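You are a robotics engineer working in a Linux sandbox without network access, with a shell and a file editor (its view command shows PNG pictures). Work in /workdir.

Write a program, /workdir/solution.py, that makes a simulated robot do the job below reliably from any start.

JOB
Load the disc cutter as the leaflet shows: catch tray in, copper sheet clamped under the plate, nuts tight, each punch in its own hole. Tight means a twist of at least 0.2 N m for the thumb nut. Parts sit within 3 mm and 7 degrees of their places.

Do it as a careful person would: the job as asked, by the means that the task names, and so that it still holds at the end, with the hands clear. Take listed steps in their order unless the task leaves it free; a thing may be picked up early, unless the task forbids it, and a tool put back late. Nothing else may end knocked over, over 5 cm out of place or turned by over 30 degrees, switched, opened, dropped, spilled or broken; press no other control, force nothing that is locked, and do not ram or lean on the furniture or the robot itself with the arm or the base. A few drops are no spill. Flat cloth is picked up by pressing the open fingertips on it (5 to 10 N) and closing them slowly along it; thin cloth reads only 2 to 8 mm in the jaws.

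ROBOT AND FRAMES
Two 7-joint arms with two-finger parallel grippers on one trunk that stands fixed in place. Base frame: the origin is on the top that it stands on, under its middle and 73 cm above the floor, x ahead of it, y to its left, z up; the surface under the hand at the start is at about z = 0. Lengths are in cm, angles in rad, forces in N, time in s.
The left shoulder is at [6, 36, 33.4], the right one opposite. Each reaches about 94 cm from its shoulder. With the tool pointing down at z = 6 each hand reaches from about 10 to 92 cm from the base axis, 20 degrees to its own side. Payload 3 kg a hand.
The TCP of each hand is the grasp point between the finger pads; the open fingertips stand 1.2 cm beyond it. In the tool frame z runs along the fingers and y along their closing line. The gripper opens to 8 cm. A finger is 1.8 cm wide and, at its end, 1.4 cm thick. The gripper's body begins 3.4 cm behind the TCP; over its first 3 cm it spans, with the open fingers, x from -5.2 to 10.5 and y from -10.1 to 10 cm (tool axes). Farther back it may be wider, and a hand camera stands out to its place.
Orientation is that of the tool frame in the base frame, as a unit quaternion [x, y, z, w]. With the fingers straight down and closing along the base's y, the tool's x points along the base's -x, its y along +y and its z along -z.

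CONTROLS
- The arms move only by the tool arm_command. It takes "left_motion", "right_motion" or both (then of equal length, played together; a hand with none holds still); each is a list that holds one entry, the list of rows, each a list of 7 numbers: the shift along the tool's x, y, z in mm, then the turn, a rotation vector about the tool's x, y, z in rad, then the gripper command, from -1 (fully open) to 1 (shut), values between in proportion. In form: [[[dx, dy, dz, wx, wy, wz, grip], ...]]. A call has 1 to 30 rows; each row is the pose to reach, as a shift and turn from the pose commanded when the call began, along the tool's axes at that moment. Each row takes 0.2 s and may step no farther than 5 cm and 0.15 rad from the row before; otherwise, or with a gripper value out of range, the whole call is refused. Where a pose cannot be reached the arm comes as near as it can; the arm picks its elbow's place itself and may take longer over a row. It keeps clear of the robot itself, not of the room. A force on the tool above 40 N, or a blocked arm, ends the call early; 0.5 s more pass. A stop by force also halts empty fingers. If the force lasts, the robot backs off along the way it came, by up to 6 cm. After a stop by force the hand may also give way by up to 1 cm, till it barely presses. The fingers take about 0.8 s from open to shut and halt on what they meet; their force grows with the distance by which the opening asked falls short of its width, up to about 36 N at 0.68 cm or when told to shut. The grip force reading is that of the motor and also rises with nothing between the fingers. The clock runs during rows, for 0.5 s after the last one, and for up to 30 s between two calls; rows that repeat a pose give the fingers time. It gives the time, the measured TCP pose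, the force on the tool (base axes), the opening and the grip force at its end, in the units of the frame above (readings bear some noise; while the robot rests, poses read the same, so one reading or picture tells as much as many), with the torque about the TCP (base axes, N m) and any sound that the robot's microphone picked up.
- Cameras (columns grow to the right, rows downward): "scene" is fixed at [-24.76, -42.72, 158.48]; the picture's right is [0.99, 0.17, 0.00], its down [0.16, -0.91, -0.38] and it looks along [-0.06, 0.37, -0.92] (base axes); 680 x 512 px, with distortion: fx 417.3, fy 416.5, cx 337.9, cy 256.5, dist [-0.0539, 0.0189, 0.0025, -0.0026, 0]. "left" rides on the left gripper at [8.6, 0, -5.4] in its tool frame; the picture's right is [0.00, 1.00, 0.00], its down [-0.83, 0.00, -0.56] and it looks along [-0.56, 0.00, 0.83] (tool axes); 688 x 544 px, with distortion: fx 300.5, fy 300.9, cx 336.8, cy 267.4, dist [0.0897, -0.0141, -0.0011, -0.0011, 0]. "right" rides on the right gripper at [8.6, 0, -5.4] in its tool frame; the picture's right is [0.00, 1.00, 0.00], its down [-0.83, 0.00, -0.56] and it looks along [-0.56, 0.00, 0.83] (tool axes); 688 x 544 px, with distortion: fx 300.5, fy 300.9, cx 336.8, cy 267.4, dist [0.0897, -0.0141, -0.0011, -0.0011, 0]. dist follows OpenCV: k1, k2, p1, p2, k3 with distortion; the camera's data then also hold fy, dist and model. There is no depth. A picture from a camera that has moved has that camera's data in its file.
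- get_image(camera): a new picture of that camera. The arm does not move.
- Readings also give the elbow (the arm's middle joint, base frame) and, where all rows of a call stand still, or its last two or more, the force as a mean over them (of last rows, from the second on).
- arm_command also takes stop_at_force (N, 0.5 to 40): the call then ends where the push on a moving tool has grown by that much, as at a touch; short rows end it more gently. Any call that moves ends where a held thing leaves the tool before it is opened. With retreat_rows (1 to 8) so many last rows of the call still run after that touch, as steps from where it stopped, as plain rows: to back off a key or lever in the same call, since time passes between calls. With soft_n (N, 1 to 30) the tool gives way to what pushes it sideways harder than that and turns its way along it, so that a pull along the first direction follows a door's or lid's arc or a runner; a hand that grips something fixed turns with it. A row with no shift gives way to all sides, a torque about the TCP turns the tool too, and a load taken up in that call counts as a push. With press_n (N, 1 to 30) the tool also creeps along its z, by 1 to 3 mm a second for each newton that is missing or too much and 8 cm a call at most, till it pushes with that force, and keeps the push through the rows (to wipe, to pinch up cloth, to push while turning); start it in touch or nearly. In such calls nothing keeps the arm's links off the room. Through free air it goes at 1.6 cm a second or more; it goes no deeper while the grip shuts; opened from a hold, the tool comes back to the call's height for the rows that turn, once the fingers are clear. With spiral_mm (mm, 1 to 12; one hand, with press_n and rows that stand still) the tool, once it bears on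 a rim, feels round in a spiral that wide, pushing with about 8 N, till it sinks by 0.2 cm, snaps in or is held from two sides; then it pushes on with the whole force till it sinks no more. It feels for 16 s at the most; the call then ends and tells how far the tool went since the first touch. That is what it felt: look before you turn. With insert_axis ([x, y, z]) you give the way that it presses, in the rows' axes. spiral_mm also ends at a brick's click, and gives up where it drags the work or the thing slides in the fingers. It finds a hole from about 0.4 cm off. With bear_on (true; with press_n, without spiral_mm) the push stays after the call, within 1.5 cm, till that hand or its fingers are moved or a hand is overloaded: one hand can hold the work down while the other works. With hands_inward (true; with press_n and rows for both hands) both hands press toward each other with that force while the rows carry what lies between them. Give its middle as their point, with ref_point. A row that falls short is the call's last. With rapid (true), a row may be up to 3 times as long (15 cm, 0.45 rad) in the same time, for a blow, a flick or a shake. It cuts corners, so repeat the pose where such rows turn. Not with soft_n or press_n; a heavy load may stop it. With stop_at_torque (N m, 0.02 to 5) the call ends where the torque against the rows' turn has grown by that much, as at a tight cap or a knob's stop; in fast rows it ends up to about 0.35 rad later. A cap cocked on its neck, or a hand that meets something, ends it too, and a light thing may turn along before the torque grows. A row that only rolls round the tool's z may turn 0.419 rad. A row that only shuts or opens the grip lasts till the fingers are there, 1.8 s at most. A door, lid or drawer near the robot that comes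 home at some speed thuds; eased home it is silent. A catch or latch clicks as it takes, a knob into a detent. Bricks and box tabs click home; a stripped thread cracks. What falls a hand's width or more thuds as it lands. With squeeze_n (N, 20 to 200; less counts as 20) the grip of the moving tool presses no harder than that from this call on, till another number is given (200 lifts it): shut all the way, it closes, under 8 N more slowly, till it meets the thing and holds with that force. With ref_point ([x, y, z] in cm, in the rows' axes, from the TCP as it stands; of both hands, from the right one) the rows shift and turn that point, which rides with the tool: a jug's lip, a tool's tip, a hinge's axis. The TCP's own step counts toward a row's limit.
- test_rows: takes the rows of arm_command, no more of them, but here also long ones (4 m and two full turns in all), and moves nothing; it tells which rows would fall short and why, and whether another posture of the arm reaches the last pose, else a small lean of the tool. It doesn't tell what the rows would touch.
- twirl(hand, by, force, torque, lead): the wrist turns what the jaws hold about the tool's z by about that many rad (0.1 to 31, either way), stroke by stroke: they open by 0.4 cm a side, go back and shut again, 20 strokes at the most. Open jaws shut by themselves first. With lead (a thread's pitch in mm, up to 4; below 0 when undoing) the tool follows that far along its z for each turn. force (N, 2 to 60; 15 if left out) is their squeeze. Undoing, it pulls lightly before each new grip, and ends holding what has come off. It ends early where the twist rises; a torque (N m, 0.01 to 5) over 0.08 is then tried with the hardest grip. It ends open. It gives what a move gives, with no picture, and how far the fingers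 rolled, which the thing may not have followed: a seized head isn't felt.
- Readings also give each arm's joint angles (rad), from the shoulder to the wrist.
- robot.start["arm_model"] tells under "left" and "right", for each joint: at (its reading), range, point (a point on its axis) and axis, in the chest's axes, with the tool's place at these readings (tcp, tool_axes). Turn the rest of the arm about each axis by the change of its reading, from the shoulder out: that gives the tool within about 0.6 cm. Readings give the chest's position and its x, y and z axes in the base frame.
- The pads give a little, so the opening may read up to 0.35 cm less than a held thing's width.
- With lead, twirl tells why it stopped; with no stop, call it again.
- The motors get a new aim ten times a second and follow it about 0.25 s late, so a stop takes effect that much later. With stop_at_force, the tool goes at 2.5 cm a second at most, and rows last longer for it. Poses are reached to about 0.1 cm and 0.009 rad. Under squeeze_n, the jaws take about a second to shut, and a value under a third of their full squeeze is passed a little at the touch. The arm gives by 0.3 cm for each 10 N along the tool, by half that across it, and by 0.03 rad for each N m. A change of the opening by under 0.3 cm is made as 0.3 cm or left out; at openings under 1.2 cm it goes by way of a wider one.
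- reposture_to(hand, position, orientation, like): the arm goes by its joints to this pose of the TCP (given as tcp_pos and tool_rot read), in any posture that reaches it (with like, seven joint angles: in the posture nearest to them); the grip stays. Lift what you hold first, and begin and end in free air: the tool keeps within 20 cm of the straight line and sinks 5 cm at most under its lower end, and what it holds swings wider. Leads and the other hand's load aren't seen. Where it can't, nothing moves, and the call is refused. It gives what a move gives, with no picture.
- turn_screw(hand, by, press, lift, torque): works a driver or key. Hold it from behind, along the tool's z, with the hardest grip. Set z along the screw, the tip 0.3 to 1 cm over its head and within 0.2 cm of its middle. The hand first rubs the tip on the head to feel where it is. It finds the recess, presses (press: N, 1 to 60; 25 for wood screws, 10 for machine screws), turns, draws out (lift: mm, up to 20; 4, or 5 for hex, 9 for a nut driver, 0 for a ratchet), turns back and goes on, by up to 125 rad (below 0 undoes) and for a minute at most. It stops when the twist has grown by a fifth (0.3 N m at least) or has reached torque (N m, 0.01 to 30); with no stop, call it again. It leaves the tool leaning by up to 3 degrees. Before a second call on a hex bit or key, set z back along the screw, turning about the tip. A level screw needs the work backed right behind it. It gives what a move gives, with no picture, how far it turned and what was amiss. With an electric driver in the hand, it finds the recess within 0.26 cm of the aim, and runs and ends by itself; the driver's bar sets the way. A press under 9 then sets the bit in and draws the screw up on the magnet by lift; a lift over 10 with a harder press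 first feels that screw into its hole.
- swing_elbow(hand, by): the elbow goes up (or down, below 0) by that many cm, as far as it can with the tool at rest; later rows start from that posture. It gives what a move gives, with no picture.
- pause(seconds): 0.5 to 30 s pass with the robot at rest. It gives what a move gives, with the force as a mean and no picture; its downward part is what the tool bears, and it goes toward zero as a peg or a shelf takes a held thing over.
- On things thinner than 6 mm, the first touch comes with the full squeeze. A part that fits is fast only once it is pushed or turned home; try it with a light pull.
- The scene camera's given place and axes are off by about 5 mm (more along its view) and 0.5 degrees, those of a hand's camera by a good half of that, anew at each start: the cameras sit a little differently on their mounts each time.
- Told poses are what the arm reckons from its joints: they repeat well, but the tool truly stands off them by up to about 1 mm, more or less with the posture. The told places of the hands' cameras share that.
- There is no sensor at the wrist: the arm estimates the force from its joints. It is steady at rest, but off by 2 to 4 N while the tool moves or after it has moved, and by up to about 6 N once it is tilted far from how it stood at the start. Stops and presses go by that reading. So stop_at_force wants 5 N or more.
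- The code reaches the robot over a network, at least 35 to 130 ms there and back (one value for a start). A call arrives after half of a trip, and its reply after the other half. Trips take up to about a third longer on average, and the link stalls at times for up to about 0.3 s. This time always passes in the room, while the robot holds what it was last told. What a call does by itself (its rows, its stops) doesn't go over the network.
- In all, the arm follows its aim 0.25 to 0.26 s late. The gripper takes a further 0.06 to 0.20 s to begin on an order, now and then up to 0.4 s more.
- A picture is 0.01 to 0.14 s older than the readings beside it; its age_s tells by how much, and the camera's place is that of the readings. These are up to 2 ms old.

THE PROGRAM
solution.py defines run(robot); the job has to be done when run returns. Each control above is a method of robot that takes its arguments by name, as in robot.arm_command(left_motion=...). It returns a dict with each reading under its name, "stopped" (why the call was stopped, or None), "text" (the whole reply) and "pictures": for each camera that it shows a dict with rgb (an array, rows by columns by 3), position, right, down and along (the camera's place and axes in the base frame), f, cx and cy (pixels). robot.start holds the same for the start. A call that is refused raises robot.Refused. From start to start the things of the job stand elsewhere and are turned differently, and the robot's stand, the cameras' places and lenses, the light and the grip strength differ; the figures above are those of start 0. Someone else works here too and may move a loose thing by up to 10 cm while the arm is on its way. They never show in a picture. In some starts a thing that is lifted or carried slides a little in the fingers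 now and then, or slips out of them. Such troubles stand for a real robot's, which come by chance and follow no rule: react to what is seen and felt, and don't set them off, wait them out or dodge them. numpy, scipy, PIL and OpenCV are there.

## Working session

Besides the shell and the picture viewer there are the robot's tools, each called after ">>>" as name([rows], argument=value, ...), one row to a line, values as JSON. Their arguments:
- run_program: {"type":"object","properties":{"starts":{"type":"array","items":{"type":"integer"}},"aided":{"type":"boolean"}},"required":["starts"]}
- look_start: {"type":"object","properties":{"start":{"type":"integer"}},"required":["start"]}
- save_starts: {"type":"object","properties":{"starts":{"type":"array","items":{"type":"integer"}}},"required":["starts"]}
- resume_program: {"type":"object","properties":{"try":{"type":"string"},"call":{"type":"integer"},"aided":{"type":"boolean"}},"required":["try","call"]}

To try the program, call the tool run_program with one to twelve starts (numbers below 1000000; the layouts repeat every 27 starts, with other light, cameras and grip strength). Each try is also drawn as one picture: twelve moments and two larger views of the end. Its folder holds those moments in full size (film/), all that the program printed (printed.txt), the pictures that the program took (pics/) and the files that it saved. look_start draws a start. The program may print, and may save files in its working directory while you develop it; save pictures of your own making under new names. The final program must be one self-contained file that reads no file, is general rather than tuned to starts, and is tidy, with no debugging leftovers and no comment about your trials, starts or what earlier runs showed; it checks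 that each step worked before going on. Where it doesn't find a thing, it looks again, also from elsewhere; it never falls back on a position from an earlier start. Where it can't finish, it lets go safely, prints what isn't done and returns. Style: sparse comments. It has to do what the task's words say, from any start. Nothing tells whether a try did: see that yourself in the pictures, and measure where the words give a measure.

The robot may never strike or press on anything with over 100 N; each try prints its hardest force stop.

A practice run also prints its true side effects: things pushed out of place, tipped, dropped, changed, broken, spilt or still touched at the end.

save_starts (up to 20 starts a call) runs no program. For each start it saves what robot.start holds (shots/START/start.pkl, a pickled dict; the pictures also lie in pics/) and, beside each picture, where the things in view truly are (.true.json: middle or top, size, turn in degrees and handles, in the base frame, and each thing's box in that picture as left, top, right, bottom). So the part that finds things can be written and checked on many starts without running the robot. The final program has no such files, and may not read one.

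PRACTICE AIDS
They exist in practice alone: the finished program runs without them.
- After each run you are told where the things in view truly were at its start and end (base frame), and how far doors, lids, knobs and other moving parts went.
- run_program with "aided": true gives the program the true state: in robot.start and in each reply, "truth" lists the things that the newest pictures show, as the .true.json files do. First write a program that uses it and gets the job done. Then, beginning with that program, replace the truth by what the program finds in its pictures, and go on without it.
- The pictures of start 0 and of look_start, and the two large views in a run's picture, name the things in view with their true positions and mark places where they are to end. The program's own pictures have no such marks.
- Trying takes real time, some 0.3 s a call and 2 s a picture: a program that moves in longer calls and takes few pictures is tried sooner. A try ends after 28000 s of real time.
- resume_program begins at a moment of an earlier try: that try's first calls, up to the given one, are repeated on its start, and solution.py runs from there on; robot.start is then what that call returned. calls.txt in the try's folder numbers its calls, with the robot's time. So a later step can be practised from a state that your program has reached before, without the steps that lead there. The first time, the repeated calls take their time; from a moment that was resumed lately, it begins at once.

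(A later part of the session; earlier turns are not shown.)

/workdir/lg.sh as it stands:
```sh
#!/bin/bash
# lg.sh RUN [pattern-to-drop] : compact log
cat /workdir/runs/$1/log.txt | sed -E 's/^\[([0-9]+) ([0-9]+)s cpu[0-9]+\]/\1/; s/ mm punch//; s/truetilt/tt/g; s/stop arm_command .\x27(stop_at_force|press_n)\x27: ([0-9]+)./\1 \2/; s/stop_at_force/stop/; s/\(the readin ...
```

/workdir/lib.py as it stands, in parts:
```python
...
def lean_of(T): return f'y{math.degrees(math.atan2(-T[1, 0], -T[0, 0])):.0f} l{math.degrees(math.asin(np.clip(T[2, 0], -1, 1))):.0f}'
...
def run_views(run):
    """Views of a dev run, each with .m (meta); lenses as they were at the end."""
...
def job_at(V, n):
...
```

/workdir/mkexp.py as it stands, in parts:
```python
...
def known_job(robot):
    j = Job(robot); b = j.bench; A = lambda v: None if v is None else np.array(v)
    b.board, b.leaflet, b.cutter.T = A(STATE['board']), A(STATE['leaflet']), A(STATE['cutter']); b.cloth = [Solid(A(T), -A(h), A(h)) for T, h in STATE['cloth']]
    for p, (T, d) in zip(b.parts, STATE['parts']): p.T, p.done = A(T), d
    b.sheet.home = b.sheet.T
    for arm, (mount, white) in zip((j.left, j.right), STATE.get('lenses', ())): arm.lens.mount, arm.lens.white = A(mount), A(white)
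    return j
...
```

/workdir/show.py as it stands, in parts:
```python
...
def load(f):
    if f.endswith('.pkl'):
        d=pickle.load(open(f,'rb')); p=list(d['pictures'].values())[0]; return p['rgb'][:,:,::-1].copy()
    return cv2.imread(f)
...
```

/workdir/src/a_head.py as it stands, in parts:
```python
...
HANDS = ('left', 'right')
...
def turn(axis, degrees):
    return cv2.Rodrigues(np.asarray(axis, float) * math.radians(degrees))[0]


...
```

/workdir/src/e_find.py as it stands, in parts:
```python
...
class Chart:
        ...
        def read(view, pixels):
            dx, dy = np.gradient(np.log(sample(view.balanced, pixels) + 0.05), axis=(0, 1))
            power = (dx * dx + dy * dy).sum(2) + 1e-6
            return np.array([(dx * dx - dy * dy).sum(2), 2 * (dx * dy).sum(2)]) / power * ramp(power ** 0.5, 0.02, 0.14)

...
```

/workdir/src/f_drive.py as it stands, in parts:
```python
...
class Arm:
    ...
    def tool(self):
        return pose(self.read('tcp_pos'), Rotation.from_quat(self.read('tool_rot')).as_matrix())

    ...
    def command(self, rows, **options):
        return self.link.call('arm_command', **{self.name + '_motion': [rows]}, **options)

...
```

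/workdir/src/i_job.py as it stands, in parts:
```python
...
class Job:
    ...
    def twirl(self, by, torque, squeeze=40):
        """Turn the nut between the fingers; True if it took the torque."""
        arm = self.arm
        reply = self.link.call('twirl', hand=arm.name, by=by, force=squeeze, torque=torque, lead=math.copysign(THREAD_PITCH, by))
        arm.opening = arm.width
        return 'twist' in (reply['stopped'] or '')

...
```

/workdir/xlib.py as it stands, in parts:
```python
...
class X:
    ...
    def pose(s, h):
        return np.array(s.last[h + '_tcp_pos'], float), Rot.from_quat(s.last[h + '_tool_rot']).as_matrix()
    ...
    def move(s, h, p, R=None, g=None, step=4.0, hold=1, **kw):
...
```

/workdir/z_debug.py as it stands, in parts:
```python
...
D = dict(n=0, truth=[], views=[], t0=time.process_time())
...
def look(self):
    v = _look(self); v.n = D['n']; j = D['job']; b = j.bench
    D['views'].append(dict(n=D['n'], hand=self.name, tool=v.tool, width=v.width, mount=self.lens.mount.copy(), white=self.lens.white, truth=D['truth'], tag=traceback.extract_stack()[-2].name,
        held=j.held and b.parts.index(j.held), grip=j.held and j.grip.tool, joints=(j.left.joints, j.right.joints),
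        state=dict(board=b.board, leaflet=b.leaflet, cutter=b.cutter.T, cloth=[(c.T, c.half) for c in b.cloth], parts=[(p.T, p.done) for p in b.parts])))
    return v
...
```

```bash
cd /workdir && cat src/b_arm.py lib.py
```

```text
# ---------------------------------------------------------------- the arms

CAMERA = (8.6, 0, -5.4)
BODY_BLOCKS = [block(-2.1, 2.1, -10.2, 10.2, -5.0, -3.4), block(-3.2, 3.2, -10.4, 10.4, -12.5, -6.0),
               block(-5.3, -2.0, -1.9, 1.9, -8.5, -4.2), block(6.9, 11.3, -2.0, 2.0, -9.5, -4.2),
               block(3.2, 9.0, -1.2, 1.2, -12.0, -8.0)]
FINGER_BLOCKS = [block(-0.9, 0.9, 0, 1.45, -0.7, FINGERTIP), block(-1.0, 1.0, 0.3, 2.1, -2.0, -0.7),
                 block(-1.1, 1.1, 0.3, 2.7, -3.4, -2.0)]
HAND_BODY = np.concatenate([solid.surface(step) for solid, step in zip(BODY_BLOCKS, (0.9, 1.7, 1.1, 1.1, 2.0))])
FINGER = np.concatenate([solid.surface(step) for solid, step in zip(FINGER_BLOCKS, (0.5, 0.7, 0.8))])


def finger_points(width):
    one = FINGER + np.multiply.outer(width, Y / 2)[..., None, :]
    return np.concatenate([one, one * [1, -1, 1]], -2)


def hand_points(width):
    return np.concatenate([HAND_BODY, finger_points(width)])


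def finger_solids(tool, width):
    sides = [tool @ pose(axes=turn(Z, angle)) @ pose(Y * width / 2) for angle in (0, 180)]
    return [solid.placed(side) for side in sides for solid in FINGER_BLOCKS]


class Chain:
    """Kinematics of one arm, for many postures at once."""

    RADII = np.array([6.5, 6.3, 6.3, 6.0, 5.5, 5.0, 5.0, 5.3, 5.3, 5.0, 4.8])

    def __init__(self, model, chest):
        self.at = np.array(model['at'])
        self.low, self.high = np.array(model['range']).T
        self.middle = (self.low + self.high) / 2
        self.point = apply(chest, model['point'])
        self.axis = np.array([chest[:3, :3] @ unit(a) for a in model['axis']])
        self.tool = chest @ pose(model['tcp'], Rotation.from_matrix(np.array(model['tool_axes']).T).as_matrix())
        self.shoulder = self.point[0]

    def forward(self, q):
        """Tool poses, and a point on and the direction of each joint's axis."""
        T = np.tile(np.eye(4), (len(q), 1, 1))
        points, axes = [], []
        for i, (point, axis) in enumerate(zip(self.point, self.axis)):
            points.append(T[:, :3, :3] @ point + T[:, :3, 3])
            axes.append(T[:, :3, :3] @ axis)
            step = np.tile(np.eye(4), (len(q), 1, 1))
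            step[:, :3, :3] = Rotation.from_rotvec(np.outer(q[:, i] - self.at[i], axis)).as_matrix()
            step[:, :3, 3] = point - step[:, :3, :3] @ point
            T = T @ step
        return T @ self.tool, np.stack(points, 1), np.stack(axes, 1)

    def solve(self, goals, q, hold_elbow=False, rounds=14):
        """Postures for the goals from first guesses q, and the room left to the joints' ends (< 0: no way)."""
        q = np.array(q, float)
        for _ in range(rounds):
            T, points, axes = self.forward(q)
            error = np.c_[(goals[:, :3, 3] - T[:, :3, 3]) / 30, rotvec(goals[:, :3, :3] @ T[:, :3, :3].swapaxes(1, 2))]
            J = np.concatenate([np.cross(axes, T[:, None, :3, 3] - points) / 30, axes], 2)
            if hold_elbow:
                J[:, 2] = 0
            step = (J @ np.linalg.solve(J.swapaxes(1, 2) @ J + 1e-3 * np.eye(6), error[..., None]))[..., 0]
            q += step / np.maximum(np.abs(step).max(1, keepdims=True) / 0.5, 1)
            if hold_elbow:
                q[:, 6] = (q[:, 6] - self.middle[6] + np.pi) % (2 * np.pi) - np.pi + self.middle[6]
        room = np.minimum(q - self.low, self.high - q) * [1, 1, 1, 2, 1, 1, 1]
        return q, np.where(np.linalg.norm(error, axis=1) < 0.003, room.min(1), -1)

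    def guess(self, goals, twist):
        """Elbow-up postures facing the goals, with the upper arm's joint set to twist."""
        reach = goals[:, :3, 3] - 20 * goals[:, :3, 2] - self.shoulder
        facing = np.arctan2(reach[:, 1], reach[:, 0]) * np.sign(self.axis[0, 2])
        q = np.tile([0, 0.05, 0, 2.4, 0, 0.7, 0], (len(goals), 1))
        q[:, 2] = twist
        q[:, 0] = facing - q[:, 2]
        T, _, axes = self.forward(q)
        a, b = T[:, :3, 1], goals[:, :3, 1]
        q[:, 6] = np.arctan2((np.cross(a, b) * axes[:, 6]).sum(1), (a * b).sum(1))
        return q

    def spheres(self, q):
        """Tool poses, and the centres of spheres that cover the links from the upper arm to the flange."""
        _, p, a = found = self.forward(q)
        back = -found[0][:, :3, 2]
        fore = p[:, 4] - p[:, 3]
        return found[0], np.stack([
            (p[:, 1] + 2 * p[:, 2]) / 3, p[:, 3] + 6.5 * a[:, 3], p[:, 3] - 6.5 * a[:, 3], p[:, 3] + 0.35 * fore,
            p[:, 3] + 0.65 * fore, p[:, 4] + 7 * a[:, 5], p[:, 4] - 7 * a[:, 5], p[:, 4], p[:, 6] + 14 * back,
            p[:, 6] + 7 * back, p[:, 6] + 2 * back], 1)

import glob, pickle, sys, time
for f in sorted(glob.glob('/workdir/src/[a-z]_*.py')): exec(compile(open(f).read(), f, 'exec'))
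def data(s):
    d = pickle.load(open(sorted(glob.glob(f'/workdir/runs/*_start{s}/data.pkl'))[-1], 'rb'))
    mounts = {h: Lens() for h in HANDS}
    vs = []
    for k in d['shots']:
        v = View(k['picture'], mounts[k['hand']], k['tool'], k['width']); v.tag, v.hand = k['tag'], k['hand']; vs.append(v)
    return vs, d['truth']
def sheet_of(ims, cols, sc=1.0, f='/workdir/v.png'):
    ims = [cv2.resize(i, None, fx=sc, fy=sc, interpolation=cv2.INTER_AREA if sc < 1 else cv2.INTER_CUBIC) for i in ims]
    ims = [np.dstack([i] * 3) if i.ndim == 2 else i for i in ims]
    while len(ims) % cols: ims.append(np.zeros_like(ims[0]))
    cv2.imwrite(f, np.vstack([np.hstack(ims[i:i + cols]) for i in range(0, len(ims), cols)])[:, :, ::-1])
def crop(v, P, size=200, sc=2, marks=None):
    u = v.project(np.array(P, float)); M = np.array([[-sc, 0, size / 2 + sc * u[0]], [0, -sc, size / 2 + sc * u[1]]])
    im = cv2.warpAffine(v.rgb, M, (size, size), flags=cv2.INTER_CUBIC)
    if marks is not None:
        for p in v.project(marks) @ M[:, :2].T + M[:, 2]: cv2.circle(im, tuple(np.clip(p, -9, 9999).round().astype(int).tolist()), 1, (0, 255, 255), -1)
    return im
def phys(run, f='phys.pkl'):
    d = pickle.load(open(glob.glob(f'/workdir/runs/{run}*/{f}')[0], 'rb'))
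    mounts = {h: Lens() for h in HANDS}; vs = []
    for k in d['shots']:
        v = View(k['picture'], mounts[k['hand']], k['tool'], k['width']); v.tag, v.hand, v.truth = k['tag'], k['hand'], k.get('truth'); vs.append(v)
    return vs
def lab(im, t):
    im = np.ascontiguousarray(im); cv2.putText(im, t, (5, 20), 0, 0.7, (0, 255, 255), 2); return im

def ortho(v, C, x0, x1, y0, y1, z, ppc, img=None):
    xs = np.arange(x1, x0, -1 / ppc); ys = np.arange(y1, y0, -1 / ppc)
    P = np.stack([*np.meshgrid(xs, ys, indexing='ij'), np.full((len(xs), len(ys)), z)], -1)
    uv = v.project(apply(C, P)).astype(np.float32)
    return cv2.remap(v.rgb if img is None else img, uv, None, cv2.INTER_CUBIC)
def get(tr, n): return [t for t in tr if n in t['name']]
def cutter_of(tr): return pose(np.array(get(tr, 'cutter base')[0]['centre']) * [1, 1, 0])
def calibrated(s):
    vs, tr = data(s); C = cutter_of(tr)
    for h in HANDS:
        hv = [v for v in vs if v.hand == h and v.tag in ('die', 'survey')]
        if hv: fit(CUTTER, C, hv, (1, 1, .01, .05, .05, 3), (12, 8, 5, 3, 2, 2), lens=hv[0].lens)
    return vs, tr, C
SIZES = {'ten': 1.0, 'twelve': 1.2, 'fourteen': 1.4, 'sixteen': 1.6, 'nineteen': 1.9, 'twenty-two': 2.2}
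def shape_of(t):
    n = t['name']
    return PUNCHES[SIZES[n.split()[0]]] if 'punch' in n else {'catch tray': TRAY, 'copper sheet': SHEET, 'guide plate': PLATE, 'thumb nut': NUT}.get(n)
def rough(t):
    sh = shape_of(t); return pose(t['centre'], turn(Z, t['yaw'] + 90)) @ pose(-sh.middle)
def overlay(v, sh, T, size=400, sc=2, others=()):
    e, o = sh.edges(T, v, others); return crop(v, apply(T, sh.middle), size, sc, apply(T, e[:, 0]))
def trunk_solids():
    t = [rod(pose(), 5, 0, 7.5), rod(pose((-4, 0, 0)), 3, 0, 110)]
    for y in (36, -36): T = pose((6, y, 0)); t += [rod(T, 8, 0, 28), Solid(T, (-16, -9.5, 0), (3.5, 9.5, 5))]
    return t
def compare(bench, tr, quiet=True):
    out = []
    for p in bench.parts:
        ts = [t for t in tr if shape_of(t) is p.shape]
        if p.T is None: out.append(f'MISSING {p.name}'); continue
        if not ts: continue
        t = min(ts, key=lambda t: np.linalg.norm(p.middle - t['centre'])); e = p.middle - t['centre']
        dt = tilt_of(p.T) - t['tilt']; dy = 0
        if p.shape in (TRAY, PLATE, SHEET): dy = (heading(p.T) - t['yaw'] - 90 + 180) % 360 - 180
        if p.shape is SHEET: dy = (dy + 90) % 180 - 90
        bad = np.linalg.norm(e) > 0.3 or abs(dt) > 4 or abs(dy) > 2
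        if bad or not quiet: out.append(f"{'BAD ' if bad else ''}{p.name} e{e.round(2).tolist()} tilt {tilt_of(p.T):.0f}/{t['tilt']} dy {dy:.1f} s{getattr(p, 'score', 0):.2f}")
        elif p.size and t['tilt'] > 45: out.append(f'{p.name} top->{p.T[:2, 2].round(1).tolist()} at x{(p.middle - bench.board[:3, 3])[0]:.0f}')
    return out
class FakeRobot:
    class Refused(Exception): pass
    def __init__(s): s.start = pickle.load(open('/workdir/shots/13/start.pkl', 'rb'))
def job_from(state):
    j = Job(FakeRobot()); b = j.bench
    b.board, b.leaflet, b.cutter.T = state['board'], state['leaflet'], state['cutter']; b.cloth = [Solid(T, -h, h) for T, h in state['cloth']]
    for p, (T, d) in zip(b.parts, state['parts']): p.T, p.done = T, d
    b.sheet.home = b.sheet.T
    return j
def lean_of(T): return f'y{math.degrees(math.atan2(-T[1, 0], -T[0, 0])):.0f} l{math.degrees(math.asin(np.clip(T[2, 0], -1, 1))):.0f}'
def dry(j, verbose=True):
    b = j.bench; out = []
    def carry_out(m):
        t = time.time() - j.t0
        if verbose or not m.final or m.cost > 3.5 or t > 8: out.append(f"{m.part.name} {m.arm.name[0]} {'' if m.final else 'ASIDE' + str((m.place.T[:3, 3] - b.board[:3, 3]).round().tolist()) + ' T%d' % tilt_of(m.place.T)} {'RELAY ' + lean_of(m.grip.relay.tool) + str(m.grip.relay.tool[2, 3]) + ('' if j.chooser.meeting(m.arm, m.part, m.grip, m.grip.relay) else ' NOMEET') if m.grip.relay else ''}{'ASKEW' * m.grip.askew} g{m.grip.approach[:3, 3].round(1).tolist()} c{m.grip.cost:.1f}+{m.pick.cost:.1f}+{m.place.cost:.1f} {lean_of(m.pick.T @ m.grip.tool)}>{lean_of(m.place.T @ (m.grip.relay or m.grip).tool)} {t:.0f}s")
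        m.part.T, m.part.done = m.place.T, m.final; j.t0 = time.time()
    j.carry_out = carry_out; [setattr(n, 'twist', 1) for n in b.nuts]; j.t0 = time.time()
    try:
        for _ in range(30):
            if not j.step(): break
        else: out.append('LOOP')
    except Trouble as e: out.append(f'TROUBLE {e} {time.time() - j.t0:.0f}s')
    return out
def why(j, part, n=6, grips=None):
    b = j.bench; rows = []
    loose = [o for o in b.parts if o is not part and o.T is not None and not o.done]
    for g in grips or grips_for(part):
        for T in likenesses(part, part.T):
            tools = np.array([T @ g.approach @ pose(-k * Z) for k in (HOVER, 3, 0)])
            if tools[0, 2, 2] > -0.15: continue
            body, fing = carried(tools, HAND_BODY).reshape(-1, 3), carried(tools, finger_points(g.opening)).reshape(-1, 3)
            th = b.things(part, *loose)
            c = dict(tb=gap(body, th) - .3, tf=gap(fing, th) - .12, sb=gap(body, b.supports()) - .3, sf=gap(fing, b.supports()) - .1, rb=gap(body, b.room()) - .3, rf=gap(fing, b.room()) - .4, trunk=min(gap(body, b.trunk), gap(fing, b.trunk)) - .7)
            for o in loose: c[o.name] = float(room_beside(tools, g.opening, o.solids()).min())
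            rows.append((min(v for k, v in c.items() if ' ' not in k), c, g, tools))
    rows.sort(key=lambda r: -r[0])
    for m, c, g, tools in rows[:n]:
        w = [round(float(Planner(a, a.other, REST, b, [part] + loose).postures(tools[None])[1][0]), 1) for a in (j.left, j.right)]
        print('   ', lean_of(tools[0]), 'grip', g.tool[:3, 3].round(2), (inverse(g.tool) @ g.approach)[1, 2:].round(2), {k: round(float(v), 2) for k, v in c.items() if v < 0.3}, 'ik L/R', w)
def run_views(run):
    """Views of a dev run, each with .m (meta); lenses as they were at the end."""
    import json
    from PIL import Image
    d = glob.glob(f'/workdir/runs/{run}')[0]; P = pickle.load(open(d + '/views.pkl', 'rb')); lenses = {h: Lens() for h in HANDS}; out = {}
    for m in P['views']: lenses[m['hand']].mount, lenses[m['hand']].white = m['mount'], m['white']
    files = sorted((f for f in glob.glob(d + '/pics/*.png') if not f.split('/')[-1].startswith('000')), key=lambda f: int(f.split('/')[-1].split('_')[0]))[-len(P['views']):]
    class Lazy(dict):
        def __missing__(s, n):
            m = s.meta[n]; f = files[list(s.meta).index(n)][:-4]; assert m['hand'] in f
            pic = json.load(open(f + '.json')); pic['rgb'] = np.array(Image.open(f + '.png').convert('RGB'))
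            v = View(pic, lenses[m['hand']], m['tool'], m['width']); v.m, v.n = m, n; s[n] = v; return v
    out = Lazy(); out.meta = {m['n']: m for m in P['views']}; out.start = P['start']; out.lenses = lenses
    return out
def job_at(V, n):
    FakeRobot.__init__ = lambda s: setattr(s, 'start', dict(V.start))
    m = V.meta[n]; j = job_from(m['state'])
    for a, q in zip((j.left, j.right), m['joints']):
        j.link.reading[a.name + '_joint angles'] = q; T = a.chain.forward(np.array(q)[None])[0][0]
        j.link.reading[a.name + '_tcp_pos'], j.link.reading[a.name + '_tool_rot'] = T[:3, 3], Rotation.from_matrix(T[:3, :3]).as_quat()
        a.lens = V.lenses[a.name]
    return j
```

```bash
cd /workdir && sed -i 's#cat /workdir/runs/$1/log.txt |#cat /workdir/runs/$1/log.txt | awk "/NO WAY/{if(p)next;p=1;print;next}{p=0;print}" |#' lg.sh && W=230 ./lg.sh 030_start116 | tail -n 24
```

```text
248   stop twirl {'torque': 0.3} |  | tcp [0.27,8.62,8.54] F [2.4,-1.1,-1.2] w 3.89 f 0.0 ['head pan,tilt: [0.14,1.129]','fingers rolled: 19.024','strokes: 7']
249   stop twirl {'torque': 0.3} |  | tcp [0.27,8.59,8.33] F [1.5,-1.1,-0.5] w 3.89 f 0.1 ['head pan,tilt: [0.14,1.129]','fingers rolled: 15.708','strokes: 6']
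250   stop twirl {'torque': 0.3} |  | tcp [0.3,8.64,8.36] F [1.1,-0.6,-1.0] w 3.89 f 0.1 ['head pan,tilt: [0.14,1.129]','fingers rolled: 9.442','strokes: 6']
251   stop twirl {'torque': 0.3} | the arm has no room for the strokes | tcp [0.3,8.64,8.34] F [1.5,-0.2,-1.0] w 2.5 f 23.9 ['head pan,tilt: [0.14,1.129]','fingers rolled: 0.0','strokes: 3']
252   stop twirl {'torque': 0.3} | the arm has no room for the strokes | tcp [0.3,8.64,8.33] F [0.5,0.1,-0.5] w 2.5 f 24.2 ['the right forearm leant on something,up to 27 N','head pan,tilt: [0.14,1.129]','fingers rolled: 0.0']
253   stop twirl {'torque': 0.3} | the arm has no room for the strokes | tcp [0.3,8.64,8.33] F [0.9,-0.8,0.2] w 2.5 f 24.5 ['the right forearm leant on something,up to 5 N','head pan,tilt: [0.14,1.129]','fingers rolled: 0.0']
254   stop twirl {'torque': 0.22} | the arm has no room for the strokes | tcp [0.3,8.64,8.31] F [1.3,-1.2,0.3] w 2.5 f 24.0 ['the right forearm leant on something,up to 7 N','head pan,tilt: [0.14,1.129]','fingers rolled: 0.0']
255   stop twirl {'torque': 0.3} | the arm has no room for the strokes | tcp [0.3,8.64,8.31] F [2.2,-0.9,-2.1] w 2.5 f 23.7 ['the right forearm leant on something,up to 8 N','head pan,tilt: [0.14,1.129]','fingers rolled: 0.0']
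259   seat True nut at[0.3,8.6,7.1] tilt 0 s0.81 ERR[0.01,0.01,-0.08] tt 0 rel [0.02,8.56,6.34]
259   NO WAY right [2.25,0.87,-1.11,2.17,1.12,0.89,2.07] [0.67,-0.12,0.3,2.76,0.04,0.5,-0.9]
259 TROUBLE no hand gets to a nut on its stud
260   NO WAY right [2.25,0.87,-1.11,2.17,1.12,0.89,2.07] [0.1,-0.62,0.3,2.68,0.28,1.41,0.21]
260 TROUBLE the right arm found no way back
261   NO WAY right [2.25,0.87,-1.11,2.17,1.12,0.89,2.07] [0.1,-0.62,0.3,2.68,0.28,1.41,0.21]
261 TROUBLE the right arm found no way back
262   NO WAY right [2.25,0.87,-1.11,2.17,1.12,0.89,2.07] [0.1,-0.62,0.3,2.68,0.28,1.41,0.21]
262 TROUBLE the right arm found no way back
263   NO WAY right [2.25,0.87,-1.11,2.17,1.12,0.89,2.07] [0.1,-0.62,0.3,2.68,0.28,1.41,0.21]
263 TROUBLE the right arm found no way back
264   NO WAY right [2.25,0.87,-1.11,2.17,1.12,0.89,2.07] [0.1,-0.62,0.3,2.68,0.28,1.41,0.21]
264 TROUBLE the right arm found no way back
265   NO WAY right [2.25,0.87,-1.11,2.17,1.12,0.89,2.07] [0.45,-0.25,-0.4,1.6,-0.1,2.1,-0.5]
265 TROUBLE the right arm found no way back
265 END
```

```bash
cd /workdir && W=260 ./lg.sh 030_start116 | grep -n -E "twirl|seat|MOVE" | sed -E "s/'head pan,tilt: [^']*',//" | tail -n 22 | head -n 14; sed -n '225,256p' runs/030_start116/calls.txt | cut -c1-220; python3 - <<'EOF'
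exec(open('/workdir/lib.py').read())
V = run_views('030_start116')
for n, m in V.meta.items():
    if n > 215: print(n, m['hand'], m['tag'], np.round(m['joints'][1], 2), np.round(m['tool'][:3, 3], 1), lean_of(m['tool']))
j = job_at(V, 259); print(j.right.chain.low, j.right.chain.high)
EOF
```

```text
51:174   seat True plate at[0.4,0.0,5.8] tilt 0 s0.90 ERR[0.09,0.04,0.0] tt 0 dyaw 0.3 rel [0.05,-0.04,5.23]
52:174   seat True sheet at[0.3,0.1,5.2] tilt 1 s0.96 ERR[0.07,0.05,-0.02] tt 0 dyaw -0.0 rel [-0.03,0.1,5.16]
54:174 MOVE nut right final cost 1.6+0.7+0.2 pick yaw 136 lean -15  place yaw 90 lean -15 grip [-0.18,0.0,1.68]
62:202   seat True nut at[0.3,8.6,7.9] tilt 0 s0.90 ERR[-0.0,0.0,0.04] tt 0 rel [-0.06,8.57,7.22]
64:202 MOVE nut right final cost 0.0+1.6+0.2 pick yaw 155 lean 0  place yaw 90 lean 0 grip [0.0,0.0,1.42]
73:230   seat True nut at[0.3,-8.6,7.8] tilt 1 s0.87 ERR[0.02,0.03,-0.07] tt 0 rel [-0.01,-8.61,7.09]
75:234   seat True nut at[0.3,-8.6,7.9] tilt 1 s0.82 ERR[0.03,0.0,0.02] tt 0 rel [-0.02,-8.58,7.16]
76:236   stop twirl {'torque': 0.08} |  | tcp [0.26,-8.6,8.35] F [-0.5,-1.2,-0.6] w 4.03 f 0.1 ['fingers rolled: 15.184','strokes: 6']
77:237   stop twirl {'torque': 0.08} |  | tcp [0.31,-8.65,8.02] F [-1.1,0.1,-0.2] w 3.91 f 0.1 ['fingers rolled: 12.584','strokes: 7']
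78:238   stop twirl {'torque': 0.08} | the twist at the wrist rose to the torque asked for | tcp [0.28,-8.59,7.88] F [0.8,0.9,-2.6] w 3.91 f 0.3 ['fingers rolled: 9.495','strokes: 8']
79:239   stop twirl {'torque': 0.3} |  | tcp [0.28,-8.61,7.94] F [2.1,0.7,-1.1] w 3.89 f 0.1 ['fingers rolled: -3.002','strokes: 2']
80:243   seat True nut at[0.3,-8.6,7.2] tilt 1 s0.86 ERR[0.03,0.02,-0.04] tt 0 rel [-0.05,-8.62,6.43]
81:246   seat True nut at[0.3,8.6,8.0] tilt 1 s0.90 ERR[0.01,-0.01,0.06] tt 0 rel [-0.01,8.6,7.21]
82:248   stop twirl {'torque': 0.3} |  | tcp [0.27,8.62,8.54] F [2.4,-1.1,-1.2] w 3.89 f 0.0 ['fingers rolled: 19.024','strokes: 7']
225 353.7 s arm_command
226 357.5 s arm_command
227 360.7 s reposture_to
228 362.1 s arm_command
229 362.8 s arm_command
230 362.9 s get_image
231 366.7 s reposture_to
232 368.1 s arm_command
233 368.9 s arm_command
234 368.9 s get_image
235 372.7 s arm_command
236 432.7 s twirl
237 497.6 s twirl
238 566.1 s twirl
239 577.0 s twirl
240 577.9 s arm_command
241 581.7 s arm_command
242 582.5 s arm_command
243 582.6 s get_image
244 587.1 s reposture_to
245 587.9 s arm_command
246 587.9 s get_image
247 591.6 s arm_command
248 658.1 s twirl
249 721.4 s twirl
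250 781.8 s twirl
251 804.9 s twirl
252 827.0 s twirl
253 830.6 s twirl
254 852.7 s twirl
255 869.1 s twirl
256 870.3 s arm_command
218 right sight [ 0.73 -0.13  0.23  2.75  0.06  0.52 -0.66] [28.7 -4.4 15.6] y90 l0
221 right sight [ 0.71  0.05  0.22  2.77 -0.04  0.31 -0.59] [28.6 -4.5 10. ] y90 l-0
230 right view_from [ 0.69  0.07  0.33  2.49 -0.04  0.58  1.05] [30.6  4.1 16. ] y-0 l0
234 right rise_of [ 0.7  -0.14  0.27  2.77  0.04  0.5  -0.9 ] [28.4 -4.5 15.7] y105 l1
243 right rise_of [-0.9   0.46  1.72  2.71 -0.81  0.68 -3.37] [28.5 -4.5 14.9] y-79 l-1
246 right rise_of [ 0.82  0.24  0.32  2.27 -0.14  0.64 -0.86] [28.4 12.7 15.8] y120 l0
259 right rise_of [ 2.25  0.87 -1.11  2.17  1.12  0.89  2.07] [28.6 12.8  8.3] y-95 l0
[-2.86234 -1.72788 -2.86234  0.10472 -2.86234 -0.57596 -3.64774] [2.86234 1.72788 2.86234 3.03687 2.86234 3.12414 2.07694]
```

```bash
cd /workdir && python3 - <<'EOF'
exec(open('/workdir/lib.py').read())
for r in sorted(glob.glob('runs/025_*') + glob.glob('runs/030_*')):
    P = pickle.load(open(r + '/views.pkl', 'rb'))['views']
    vs = [m for m in P if m['tag'] == 'rise_of']
    print(r)
    for a, b in zip(vs[::2], vs[1::2]):
        k = HANDS.index(a['hand'])
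        print('  ', a['hand'][0], np.round(a['joints'][k], 1), '->', np.round(b['joints'][k], 1), b['n'] - a['n'] - 6)
EOF
grep -l "leant" runs/*/log.txt; grep -h "leant" runs/*/log.txt | grep -v twirl | cut -c1-250 | head
```

```text
runs/025_start0
   r [ 0.7 -0.1  0.3  2.8  0.1  0.5 -0.7] -> [-0.  -0.2  1.   2.7  0.3  0.5 -2.7] 3
   r [ 0.8  0.2  0.4  2.3 -0.1  0.6 -0.9] -> [ 0.9  0.2  0.3  2.3 -0.1  0.6 -0.7] 3
   r [ 0.7 -0.1  0.2  2.8  0.1  0.5 -1. ] -> [ 0.6 -0.1  0.4  2.8  0.1  0.5 -1. ] 0
runs/025_start10
   r [ 0.7  0.3  0.4  2.2 -0.2  0.7 -0.9] -> [ 0.5  0.4  0.6  2.2 -0.3  0.7 -1.6] 3
   r [ 0.5 -0.1  0.4  2.7  0.   0.5 -0.7] -> [ 0.3 -0.   0.5  2.6  0.   0.5 -0.4] 2
   r [ 0.7  0.3  0.3  2.2 -0.2  0.6 -0.7] -> [ 1.2  0.3 -0.1  2.2  0.   0.7  1.2] 0
runs/025_start11
   r [ 0.8  0.4  0.3  2.  -0.2  0.7 -0.6] -> [ 0.2  0.7  1.   2.  -0.7  0.9 -3.2] 4
   r [ 0.5  0.   0.4  2.5 -0.1  0.6 -0.8] -> [ 1.1  0.1 -0.1  2.5  0.   0.6  0.1] 3
   r [ 0.8  0.4  0.3  2.  -0.2  0.7 -2.2] -> [ 1.2  0.4 -0.1  2.   0.   0.7 -0. ] 0
runs/025_start5
   r [ 0.8  0.4  0.3  2.  -0.2  0.7 -0.1] -> [ 0.4  0.5  0.7  2.  -0.5  0.8 -1.8] 3
   r [ 0.6  0.   0.3  2.5 -0.   0.6 -0.9] -> [ 2.3  0.3 -1.3  2.5  0.5  0.6  2.1] 3
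   r [ 0.8  0.4  0.3  2.  -0.2  0.7 -1.7] -> [ 1.5  0.4 -0.4  2.   0.3  0.8  2. ] 2
runs/030_start109
   r [ 0.8  0.4  0.3  2.  -0.2  0.7 -0.9] -> [ 0.6  0.5  0.6  2.  -0.4  0.8 -1.7] 3
   r [ 0.6  0.   0.4  2.5 -0.   0.6 -0.9] -> [ 2.4  0.4 -1.4  2.5  0.7  0.7  1.9] 6
   r [ 0.8  0.4  0.3  2.  -0.2  0.7 -0.8] -> [ 1.2  0.4 -0.1  2.   0.1  0.7  1.3] 0
runs/030_start110
   r [ 0.8  0.4  0.3  2.  -0.2  0.7 -0.9] -> [ 0.5  0.5  0.6  2.  -0.4  0.8 -1.7] 3
   r [ 0.6  0.   0.3  2.5 -0.   0.6 -0.9] -> [ 0.9  0.1  0.1  2.5  0.   0.5 -0.3] 2
   r [ 0.8  0.4  0.3  2.  -0.2  0.7 -0.9] -> [ 0.9  0.4  0.2  2.  -0.1  0.7 -2.3] 0
runs/030_start111
   r [ 0.5 -0.1  0.3  2.7  0.   0.5 -0.7] -> [-0.8  0.3  1.6  2.6 -0.5  0.6 -3.3] 3
   r [ 0.7  0.3  0.3  2.2 -0.2  0.7 -0.9] -> [ 0.7  0.3  0.4  2.2 -0.2  0.7 -0.9] 2
   r [ 0.6 -0.   0.3  2.7 -0.   0.5 -0.7] -> [ 1.5 -0.  -0.7  2.7 -0.1  0.5  1.6] 0
runs/030_start112
   r [ 0.8  0.2  0.4  2.3 -0.2  0.6 -0.8] -> [ 0.5  0.3  0.6  2.3 -0.3  0.6 -1.6] 3
   r [ 0.6 -0.1  0.3  2.8  0.1  0.5 -0.7] -> [ 0.4 -0.1  0.5  2.8  0.2  0.5 -0.6] 3
   r [ 0.8  0.2  0.3  2.3 -0.1  0.6 -0.6] -> [ 0.8  0.2  0.3  2.3 -0.1  0.6 -0.3] 0
runs/030_start114
   r [ 0.8  0.4  0.3  2.  -0.2  0.7 -0.9] -> [ 0.4  0.5  0.7  2.  -0.5  0.8 -1.6] 3
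   r [ 0.6  0.   0.3  2.5 -0.   0.6 -0.9] -> [ 0.9  0.1  0.   2.5  0.   0.5 -0.5] 2
   r [ 0.8  0.4  0.3  2.  -0.1  0.7 -1.7] -> [ 1.3  0.4 -0.2  2.   0.2  0.7  1.1] 0
runs/030_start116
   r [ 0.7 -0.1  0.3  2.8  0.   0.5 -0.9] -> [-0.9  0.5  1.7  2.7 -0.8  0.7 -3.4] 3
   r [ 0.8  0.2  0.3  2.3 -0.1  0.6 -0.9] -> [ 2.2  0.9 -1.1  2.2  1.1  0.9  2.1] 7
runs/030_start116/log.txt
```

```bash
cd /workdir && cat mkstate.py mkexp.py xlib.py; python3 mkstate.py 030_start116 246; cat > x7.py <<'EOF'
def _run(robot):
    j = known_job(robot); a = j.arm = j.right; a.opening = a.width
    def show(tag):
        r = j.link.reading
        print(tag, np.round(a.joints, 2).tolist(), 't', r['time_s'], 'z', round(a.tool[2, 3], 2), 'w', a.width, lean_of(a.tool), r['stopped'], [l for l in r['text'].splitlines() if l.startswith(('fingers', 'strokes', 'the right'))])
    def nut():
        a.look(); print('   nut', [(t['yaw'], t['centre']) for t in D['truth'] if 'nut' in t['name'] and np.linalg.norm(np.array(t['centre'][:2]) - a.tool[:2, 3]) < 3])
    def roll(to, **k):
        a.move(a.tool @ pose(axes=turn(Z, math.degrees(to))), **k)
    show('begin'); nut()
    for i in range(2):
        roll(-1.2 if i == 0 else -2.4); show('back')
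        j.twirl(2.4, 0.08, 15); show('twirl')
    nut(); roll(-2.4); show('back')
    def stroke(by, n):
        o = 1 - 3.6 / 4
        rows = []
        for k in range(n):
            z = 1.25 * by / 6.283
            rows += [[0, 0, z * k, 0, 0, 0, 1]] + [[0, 0, z * (k + s), 0, 0, by * s, 1] for s in np.arange(1, 7) / 6] + [[0, 0, z * (k + 1), 0, 0, by, 1], [0, 0, z * (k + 1), 0, 0, by, o]] + [[0, 0, z * (k + 1), 0, 0, by * s, o] for s in np.arange(5, -1, -1) / 6]
        a.opening = 3.6
        a.command([[float(x) for x in r] for r in rows], squeeze_n=20)
    for i in range(4):
        stroke(2.4, 2); show('own'); nut()
EOF
python3 mkexp.py state.pkl x7.py
```

```text
# mkstate.py RUN N [done indices] -> state.pkl
import sys,pickle,glob
P=pickle.load(open(glob.glob(f'runs/{sys.argv[1]}')[0]+'/views.pkl','rb')); ms={m['n']:m for m in P['views']}
st=dict(ms[int(sys.argv[2])]['state']); L={m['hand']:(m['mount'],m['white']) for m in P['views']}; old=pickle.load(open('state.pkl','rb'))['lenses']; st['lenses']=[L.get('left',old[0]),L.get('right',old[1])]
st['parts']=[(T,d or str(i) in sys.argv[3:]) for i,(T,d) in enumerate(st['parts'])]; print([int(d) for _,d in st['parts']])
pickle.dump(st,open('state.pkl','wb'))
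# mkexp.py START_OR_PKL expfile -> solution.py with a known bench
import sys,pickle,glob
src=''.join(open(f).read() for f in sorted(glob.glob('src/*.py')))+open('z_debug.py').read()
a=sys.argv[1]; st=pickle.load(open(a if a.endswith('pkl') else f'bench{a}.pkl','rb'))
def plain(v):
    import numpy as np
    if isinstance(v,np.ndarray): return v.tolist()
    if isinstance(v,(list,tuple)): return [plain(x) for x in v]
    if isinstance(v,dict): return {k:plain(x) for k,x in v.items()}
    return bool(v) if isinstance(v,np.bool_) else v
src+=f'''
STATE = {plain(st)!r}
def known_job(robot):
    j = Job(robot); b = j.bench; A = lambda v: None if v is None else np.array(v)
    b.board, b.leaflet, b.cutter.T = A(STATE['board']), A(STATE['leaflet']), A(STATE['cutter']); b.cloth = [Solid(A(T), -A(h), A(h)) for T, h in STATE['cloth']]
    for p, (T, d) in zip(b.parts, STATE['parts']): p.T, p.done = A(T), d
    b.sheet.home = b.sheet.T
    for arm, (mount, white) in zip((j.left, j.right), STATE.get('lenses', ())): arm.lens.mount, arm.lens.white = A(mount), A(white)
    return j
def tell(j, tag, name=None):
    a = j.arm; r = j.link.reading
    print(tag, 'tcp', r2(a.tool[:3, 3] - j.bench.board[:3, 3]), 'F', r2(a.read('contact_force'), 1), 'w', a.width, 'ff', a.read('finger_force'), (r['stopped'] or '')[:60])
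    if name:
        a.look()
        for t in D['truth']:
            if name in t['name']: print('    ', t['name'], r2(np.array(t['centre']) - j.bench.board[:3, 3]), t['yaw'], t['tilt'])
'''+open(sys.argv[2]).read()
open('solution.py','w').write(src)
import math, pickle
import numpy as np
from scipy.spatial.transform import Rotation as Rot

DOWN = np.diag([-1.0, 1.0, -1.0])
def Rz(a): return Rot.from_euler('z', a, degrees=True).as_matrix()
def Ry(a): return Rot.from_euler('y', a, degrees=True).as_matrix()
def Rx(a): return Rot.from_euler('x', a, degrees=True).as_matrix()

class X:
    def __init__(s, robot):
        s.r = robot; s.last = robot.start; s.grip = {'left': -1, 'right': -1}; s.n = 0
    def pose(s, h):
        return np.array(s.last[h + '_tcp_pos'], float), Rot.from_quat(s.last[h + '_tool_rot']).as_matrix()
    def rows(s, h, p, R, g, step=4.0):
        p0, R0 = s.pose(h)
        d = R0.T @ (np.array(p, float) - p0); w = Rot.from_matrix(R0.T @ R).as_rotvec()
        n = max(1, math.ceil(max(np.linalg.norm(d) / step, np.linalg.norm(w) / 0.14)))
        return [[*(d * 10 * (i + 1) / n).tolist(), *(w * (i + 1) / n).tolist(), g] for i in range(n)]
    def move(s, h, p, R=None, g=None, step=4.0, hold=1, **kw):
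        if R is None: R = s.pose(h)[1]
        if g is not None: s.grip[h] = g
        rows = s.rows(h, p, R, s.grip[h], step)
        rows += [rows[-1]] * hold
        s.last = s.r.arm_command(**{h + '_motion': [rows[:30]]}, **kw)
        q, Q = s.pose(h)
        print(h, 'to', np.round(p, 2), 'at', q, 'rot err %.3f' % np.linalg.norm(Rot.from_matrix(Q.T @ R).as_rotvec()), s.last['stopped'], 'F', s.last[h + '_contact_force'], 'w', s.last[h+'_width'], 't', s.last['time_s'])
        return s.last
    def snap(s, h, name=None):
        r = s.r.get_image(camera=h)
        s.n += 1
        pickle.dump(dict(r, hand=h, state={k: v for k, v in s.last.items() if k not in ('pictures',)}), open(f'snap_{name or s.n}.pkl', 'wb'))
        return r
[1, 1, 1, 1, 1, 0, 0, 0, 0, 0, 0]
```

>>> resume_program(try="030_start116", call=247, aided=true)

```text
start 116: the program ran to its end; ended at 664 s after 21 calls; force stops 0; side effects: none; picture: runs/031_start116/film.png
truly, at the start (base frame, cm): catch tray middle [22.1, -21.4, 1.8], turned 58.0 degrees; copper sheet middle [24.0, 24.1, 2.2], turned -90.0 degrees; guide plate middle [39.1, 4.1, 2.3], turned -90.0 degrees; ten millimetre punch middle [38.6, 24.1, 3.5], turned -90.0 degrees; twelve millimetre punch middle [38.6, -11.3, 3.5], turned -90.0 degrees; fourteen millimetre punch middle [20.4, -7.8, 3.5], turned 38.0 degrees; sixteen millimetre punch middle [46.2, 33.2, 2.6], turned -107.0 degrees; nineteen millimetre punch middle [33.3, -9.6, 3.5], turned -34.0 degrees; twenty-two millimetre punch middle [11.5, 8.2, 2.6], turned 44.0 degrees; thumb nut middle [34.4, 31.1, 1.7], turned 51.0 degrees; thumb nut middle [9.9, 20.6, 0.8], turned -25.0 degrees; leaflet middle [56.9, 2.7, 13.3], turned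 -92.0 degrees; disc cutter base middle [28.6, 4.1, 4.5], turned -90.0 degrees; green work board middle [30.6, 4.1, 1.2], turned -90.0 degrees; blue cloth middle [40.1, -41.9, 1.6], its own corners [[44.8, -51.9, 0.5], [39.6, -42.2, 0.1], [31.0, -30.8, 0.1], [46.8, -43.8, 0.1]], 26% lying open
truly, at the end (base frame, cm): catch tray middle [27.2, 4.2, 2.2], turned -90.0 degrees; copper sheet middle [28.6, 4.2, 5.2], turned -90.0 degrees; guide plate middle [28.7, 4.1, 5.8], turned -90.0 degrees; ten millimetre punch middle [38.6, 24.1, 3.5], turned -90.0 degrees; twelve millimetre punch middle [38.6, -11.3, 3.5], turned -90.0 degrees; fourteen millimetre punch middle [20.4, -7.8, 3.5], turned 38.0 degrees; sixteen millimetre punch middle [46.2, 33.2, 2.6], turned -107.0 degrees; nineteen millimetre punch middle [33.3, -9.6, 3.5], turned -34.0 degrees; twenty-two millimetre punch middle [11.5, 8.2, 2.6], turned 44.0 degrees; thumb nut middle [28.6, -4.5, 7.2], turned 156.0 degrees; thumb nut middle [28.6, 12.7, 7.4], turned 13.0 degrees; disc cutter base middle [28.6, 4.1, 4.5], turned -90.0 degrees; green work board middle [30.6, 4.1, 1.2], turned -90.0 degrees; leaflet middle [56.9, 2.7, 13.3], turned -92.0 degrees
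begin [0.85, 0.4, 0.27, 2.26, -0.24, 0.5, -0.79] t 591.6 z 8.82 w 3.89 yaw 120 lean 0 None []
   nut [(-73.0, [28.6, 12.7, 7.9])]
back [0.6, 0.45, 0.51, 2.25, -0.44, 0.53, -1.85] t 595.5 z 8.85 w 3.89 yaw -171 lean 0 None []
twirl [0.88, 0.4, 0.24, 2.26, -0.2, 0.5, 0.38] t 605.8 z 8.89 w 3.89 yaw 52 lean -0 None ['fingers rolled: 2.409', 'strokes: 2']
back [0.42, 0.5, 0.68, 2.24, -0.6, 0.58, -1.75] t 611.1 z 8.85 w 3.89 yaw -171 lean 0 None []
twirl [0.81, 0.41, 0.31, 2.25, -0.27, 0.52, 0.43] t 620.5 z 8.83 w 3.89 yaw 51 lean 0 None ['fingers rolled: 2.409', 'strokes: 2']
   nut [(13.0, [28.6, 12.7, 7.8])]
back [0.36, 0.54, 0.74, 2.22, -0.67, 0.61, -1.7] t 626.8 z 8.84 w 3.89 yaw -171 lean 1 None []
own [0.35, 0.55, 0.74, 2.22, -0.69, 0.61, -1.7] t 635.4 z 8.75 w 3.6 yaw -171 lean 1 None []
   nut [(104.0, [28.6, 12.7, 7.7])]
own [0.36, 0.55, 0.74, 2.22, -0.68, 0.61, -1.71] t 644.5 z 8.62 w 3.6 yaw -170 lean 1 None []
   nut [(-165.0, [28.6, 12.7, 7.6])]
own [0.35, 0.55, 0.75, 2.22, -0.69, 0.61, -1.7] t 654.1 z 8.53 w 3.6 yaw -170 lean 0 None []
   nut [(-77.0, [28.6, 12.7, 7.5])]
own [0.36, 0.55, 0.74, 2.22, -0.68, 0.61, -1.71] t 663.4 z 8.42 w 3.6 yaw -170 lean 0 None []
   nut [(13.0, [28.6, 12.7, 7.4])]
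21 calls 6 pictures 664.2 s, cpu 1
```

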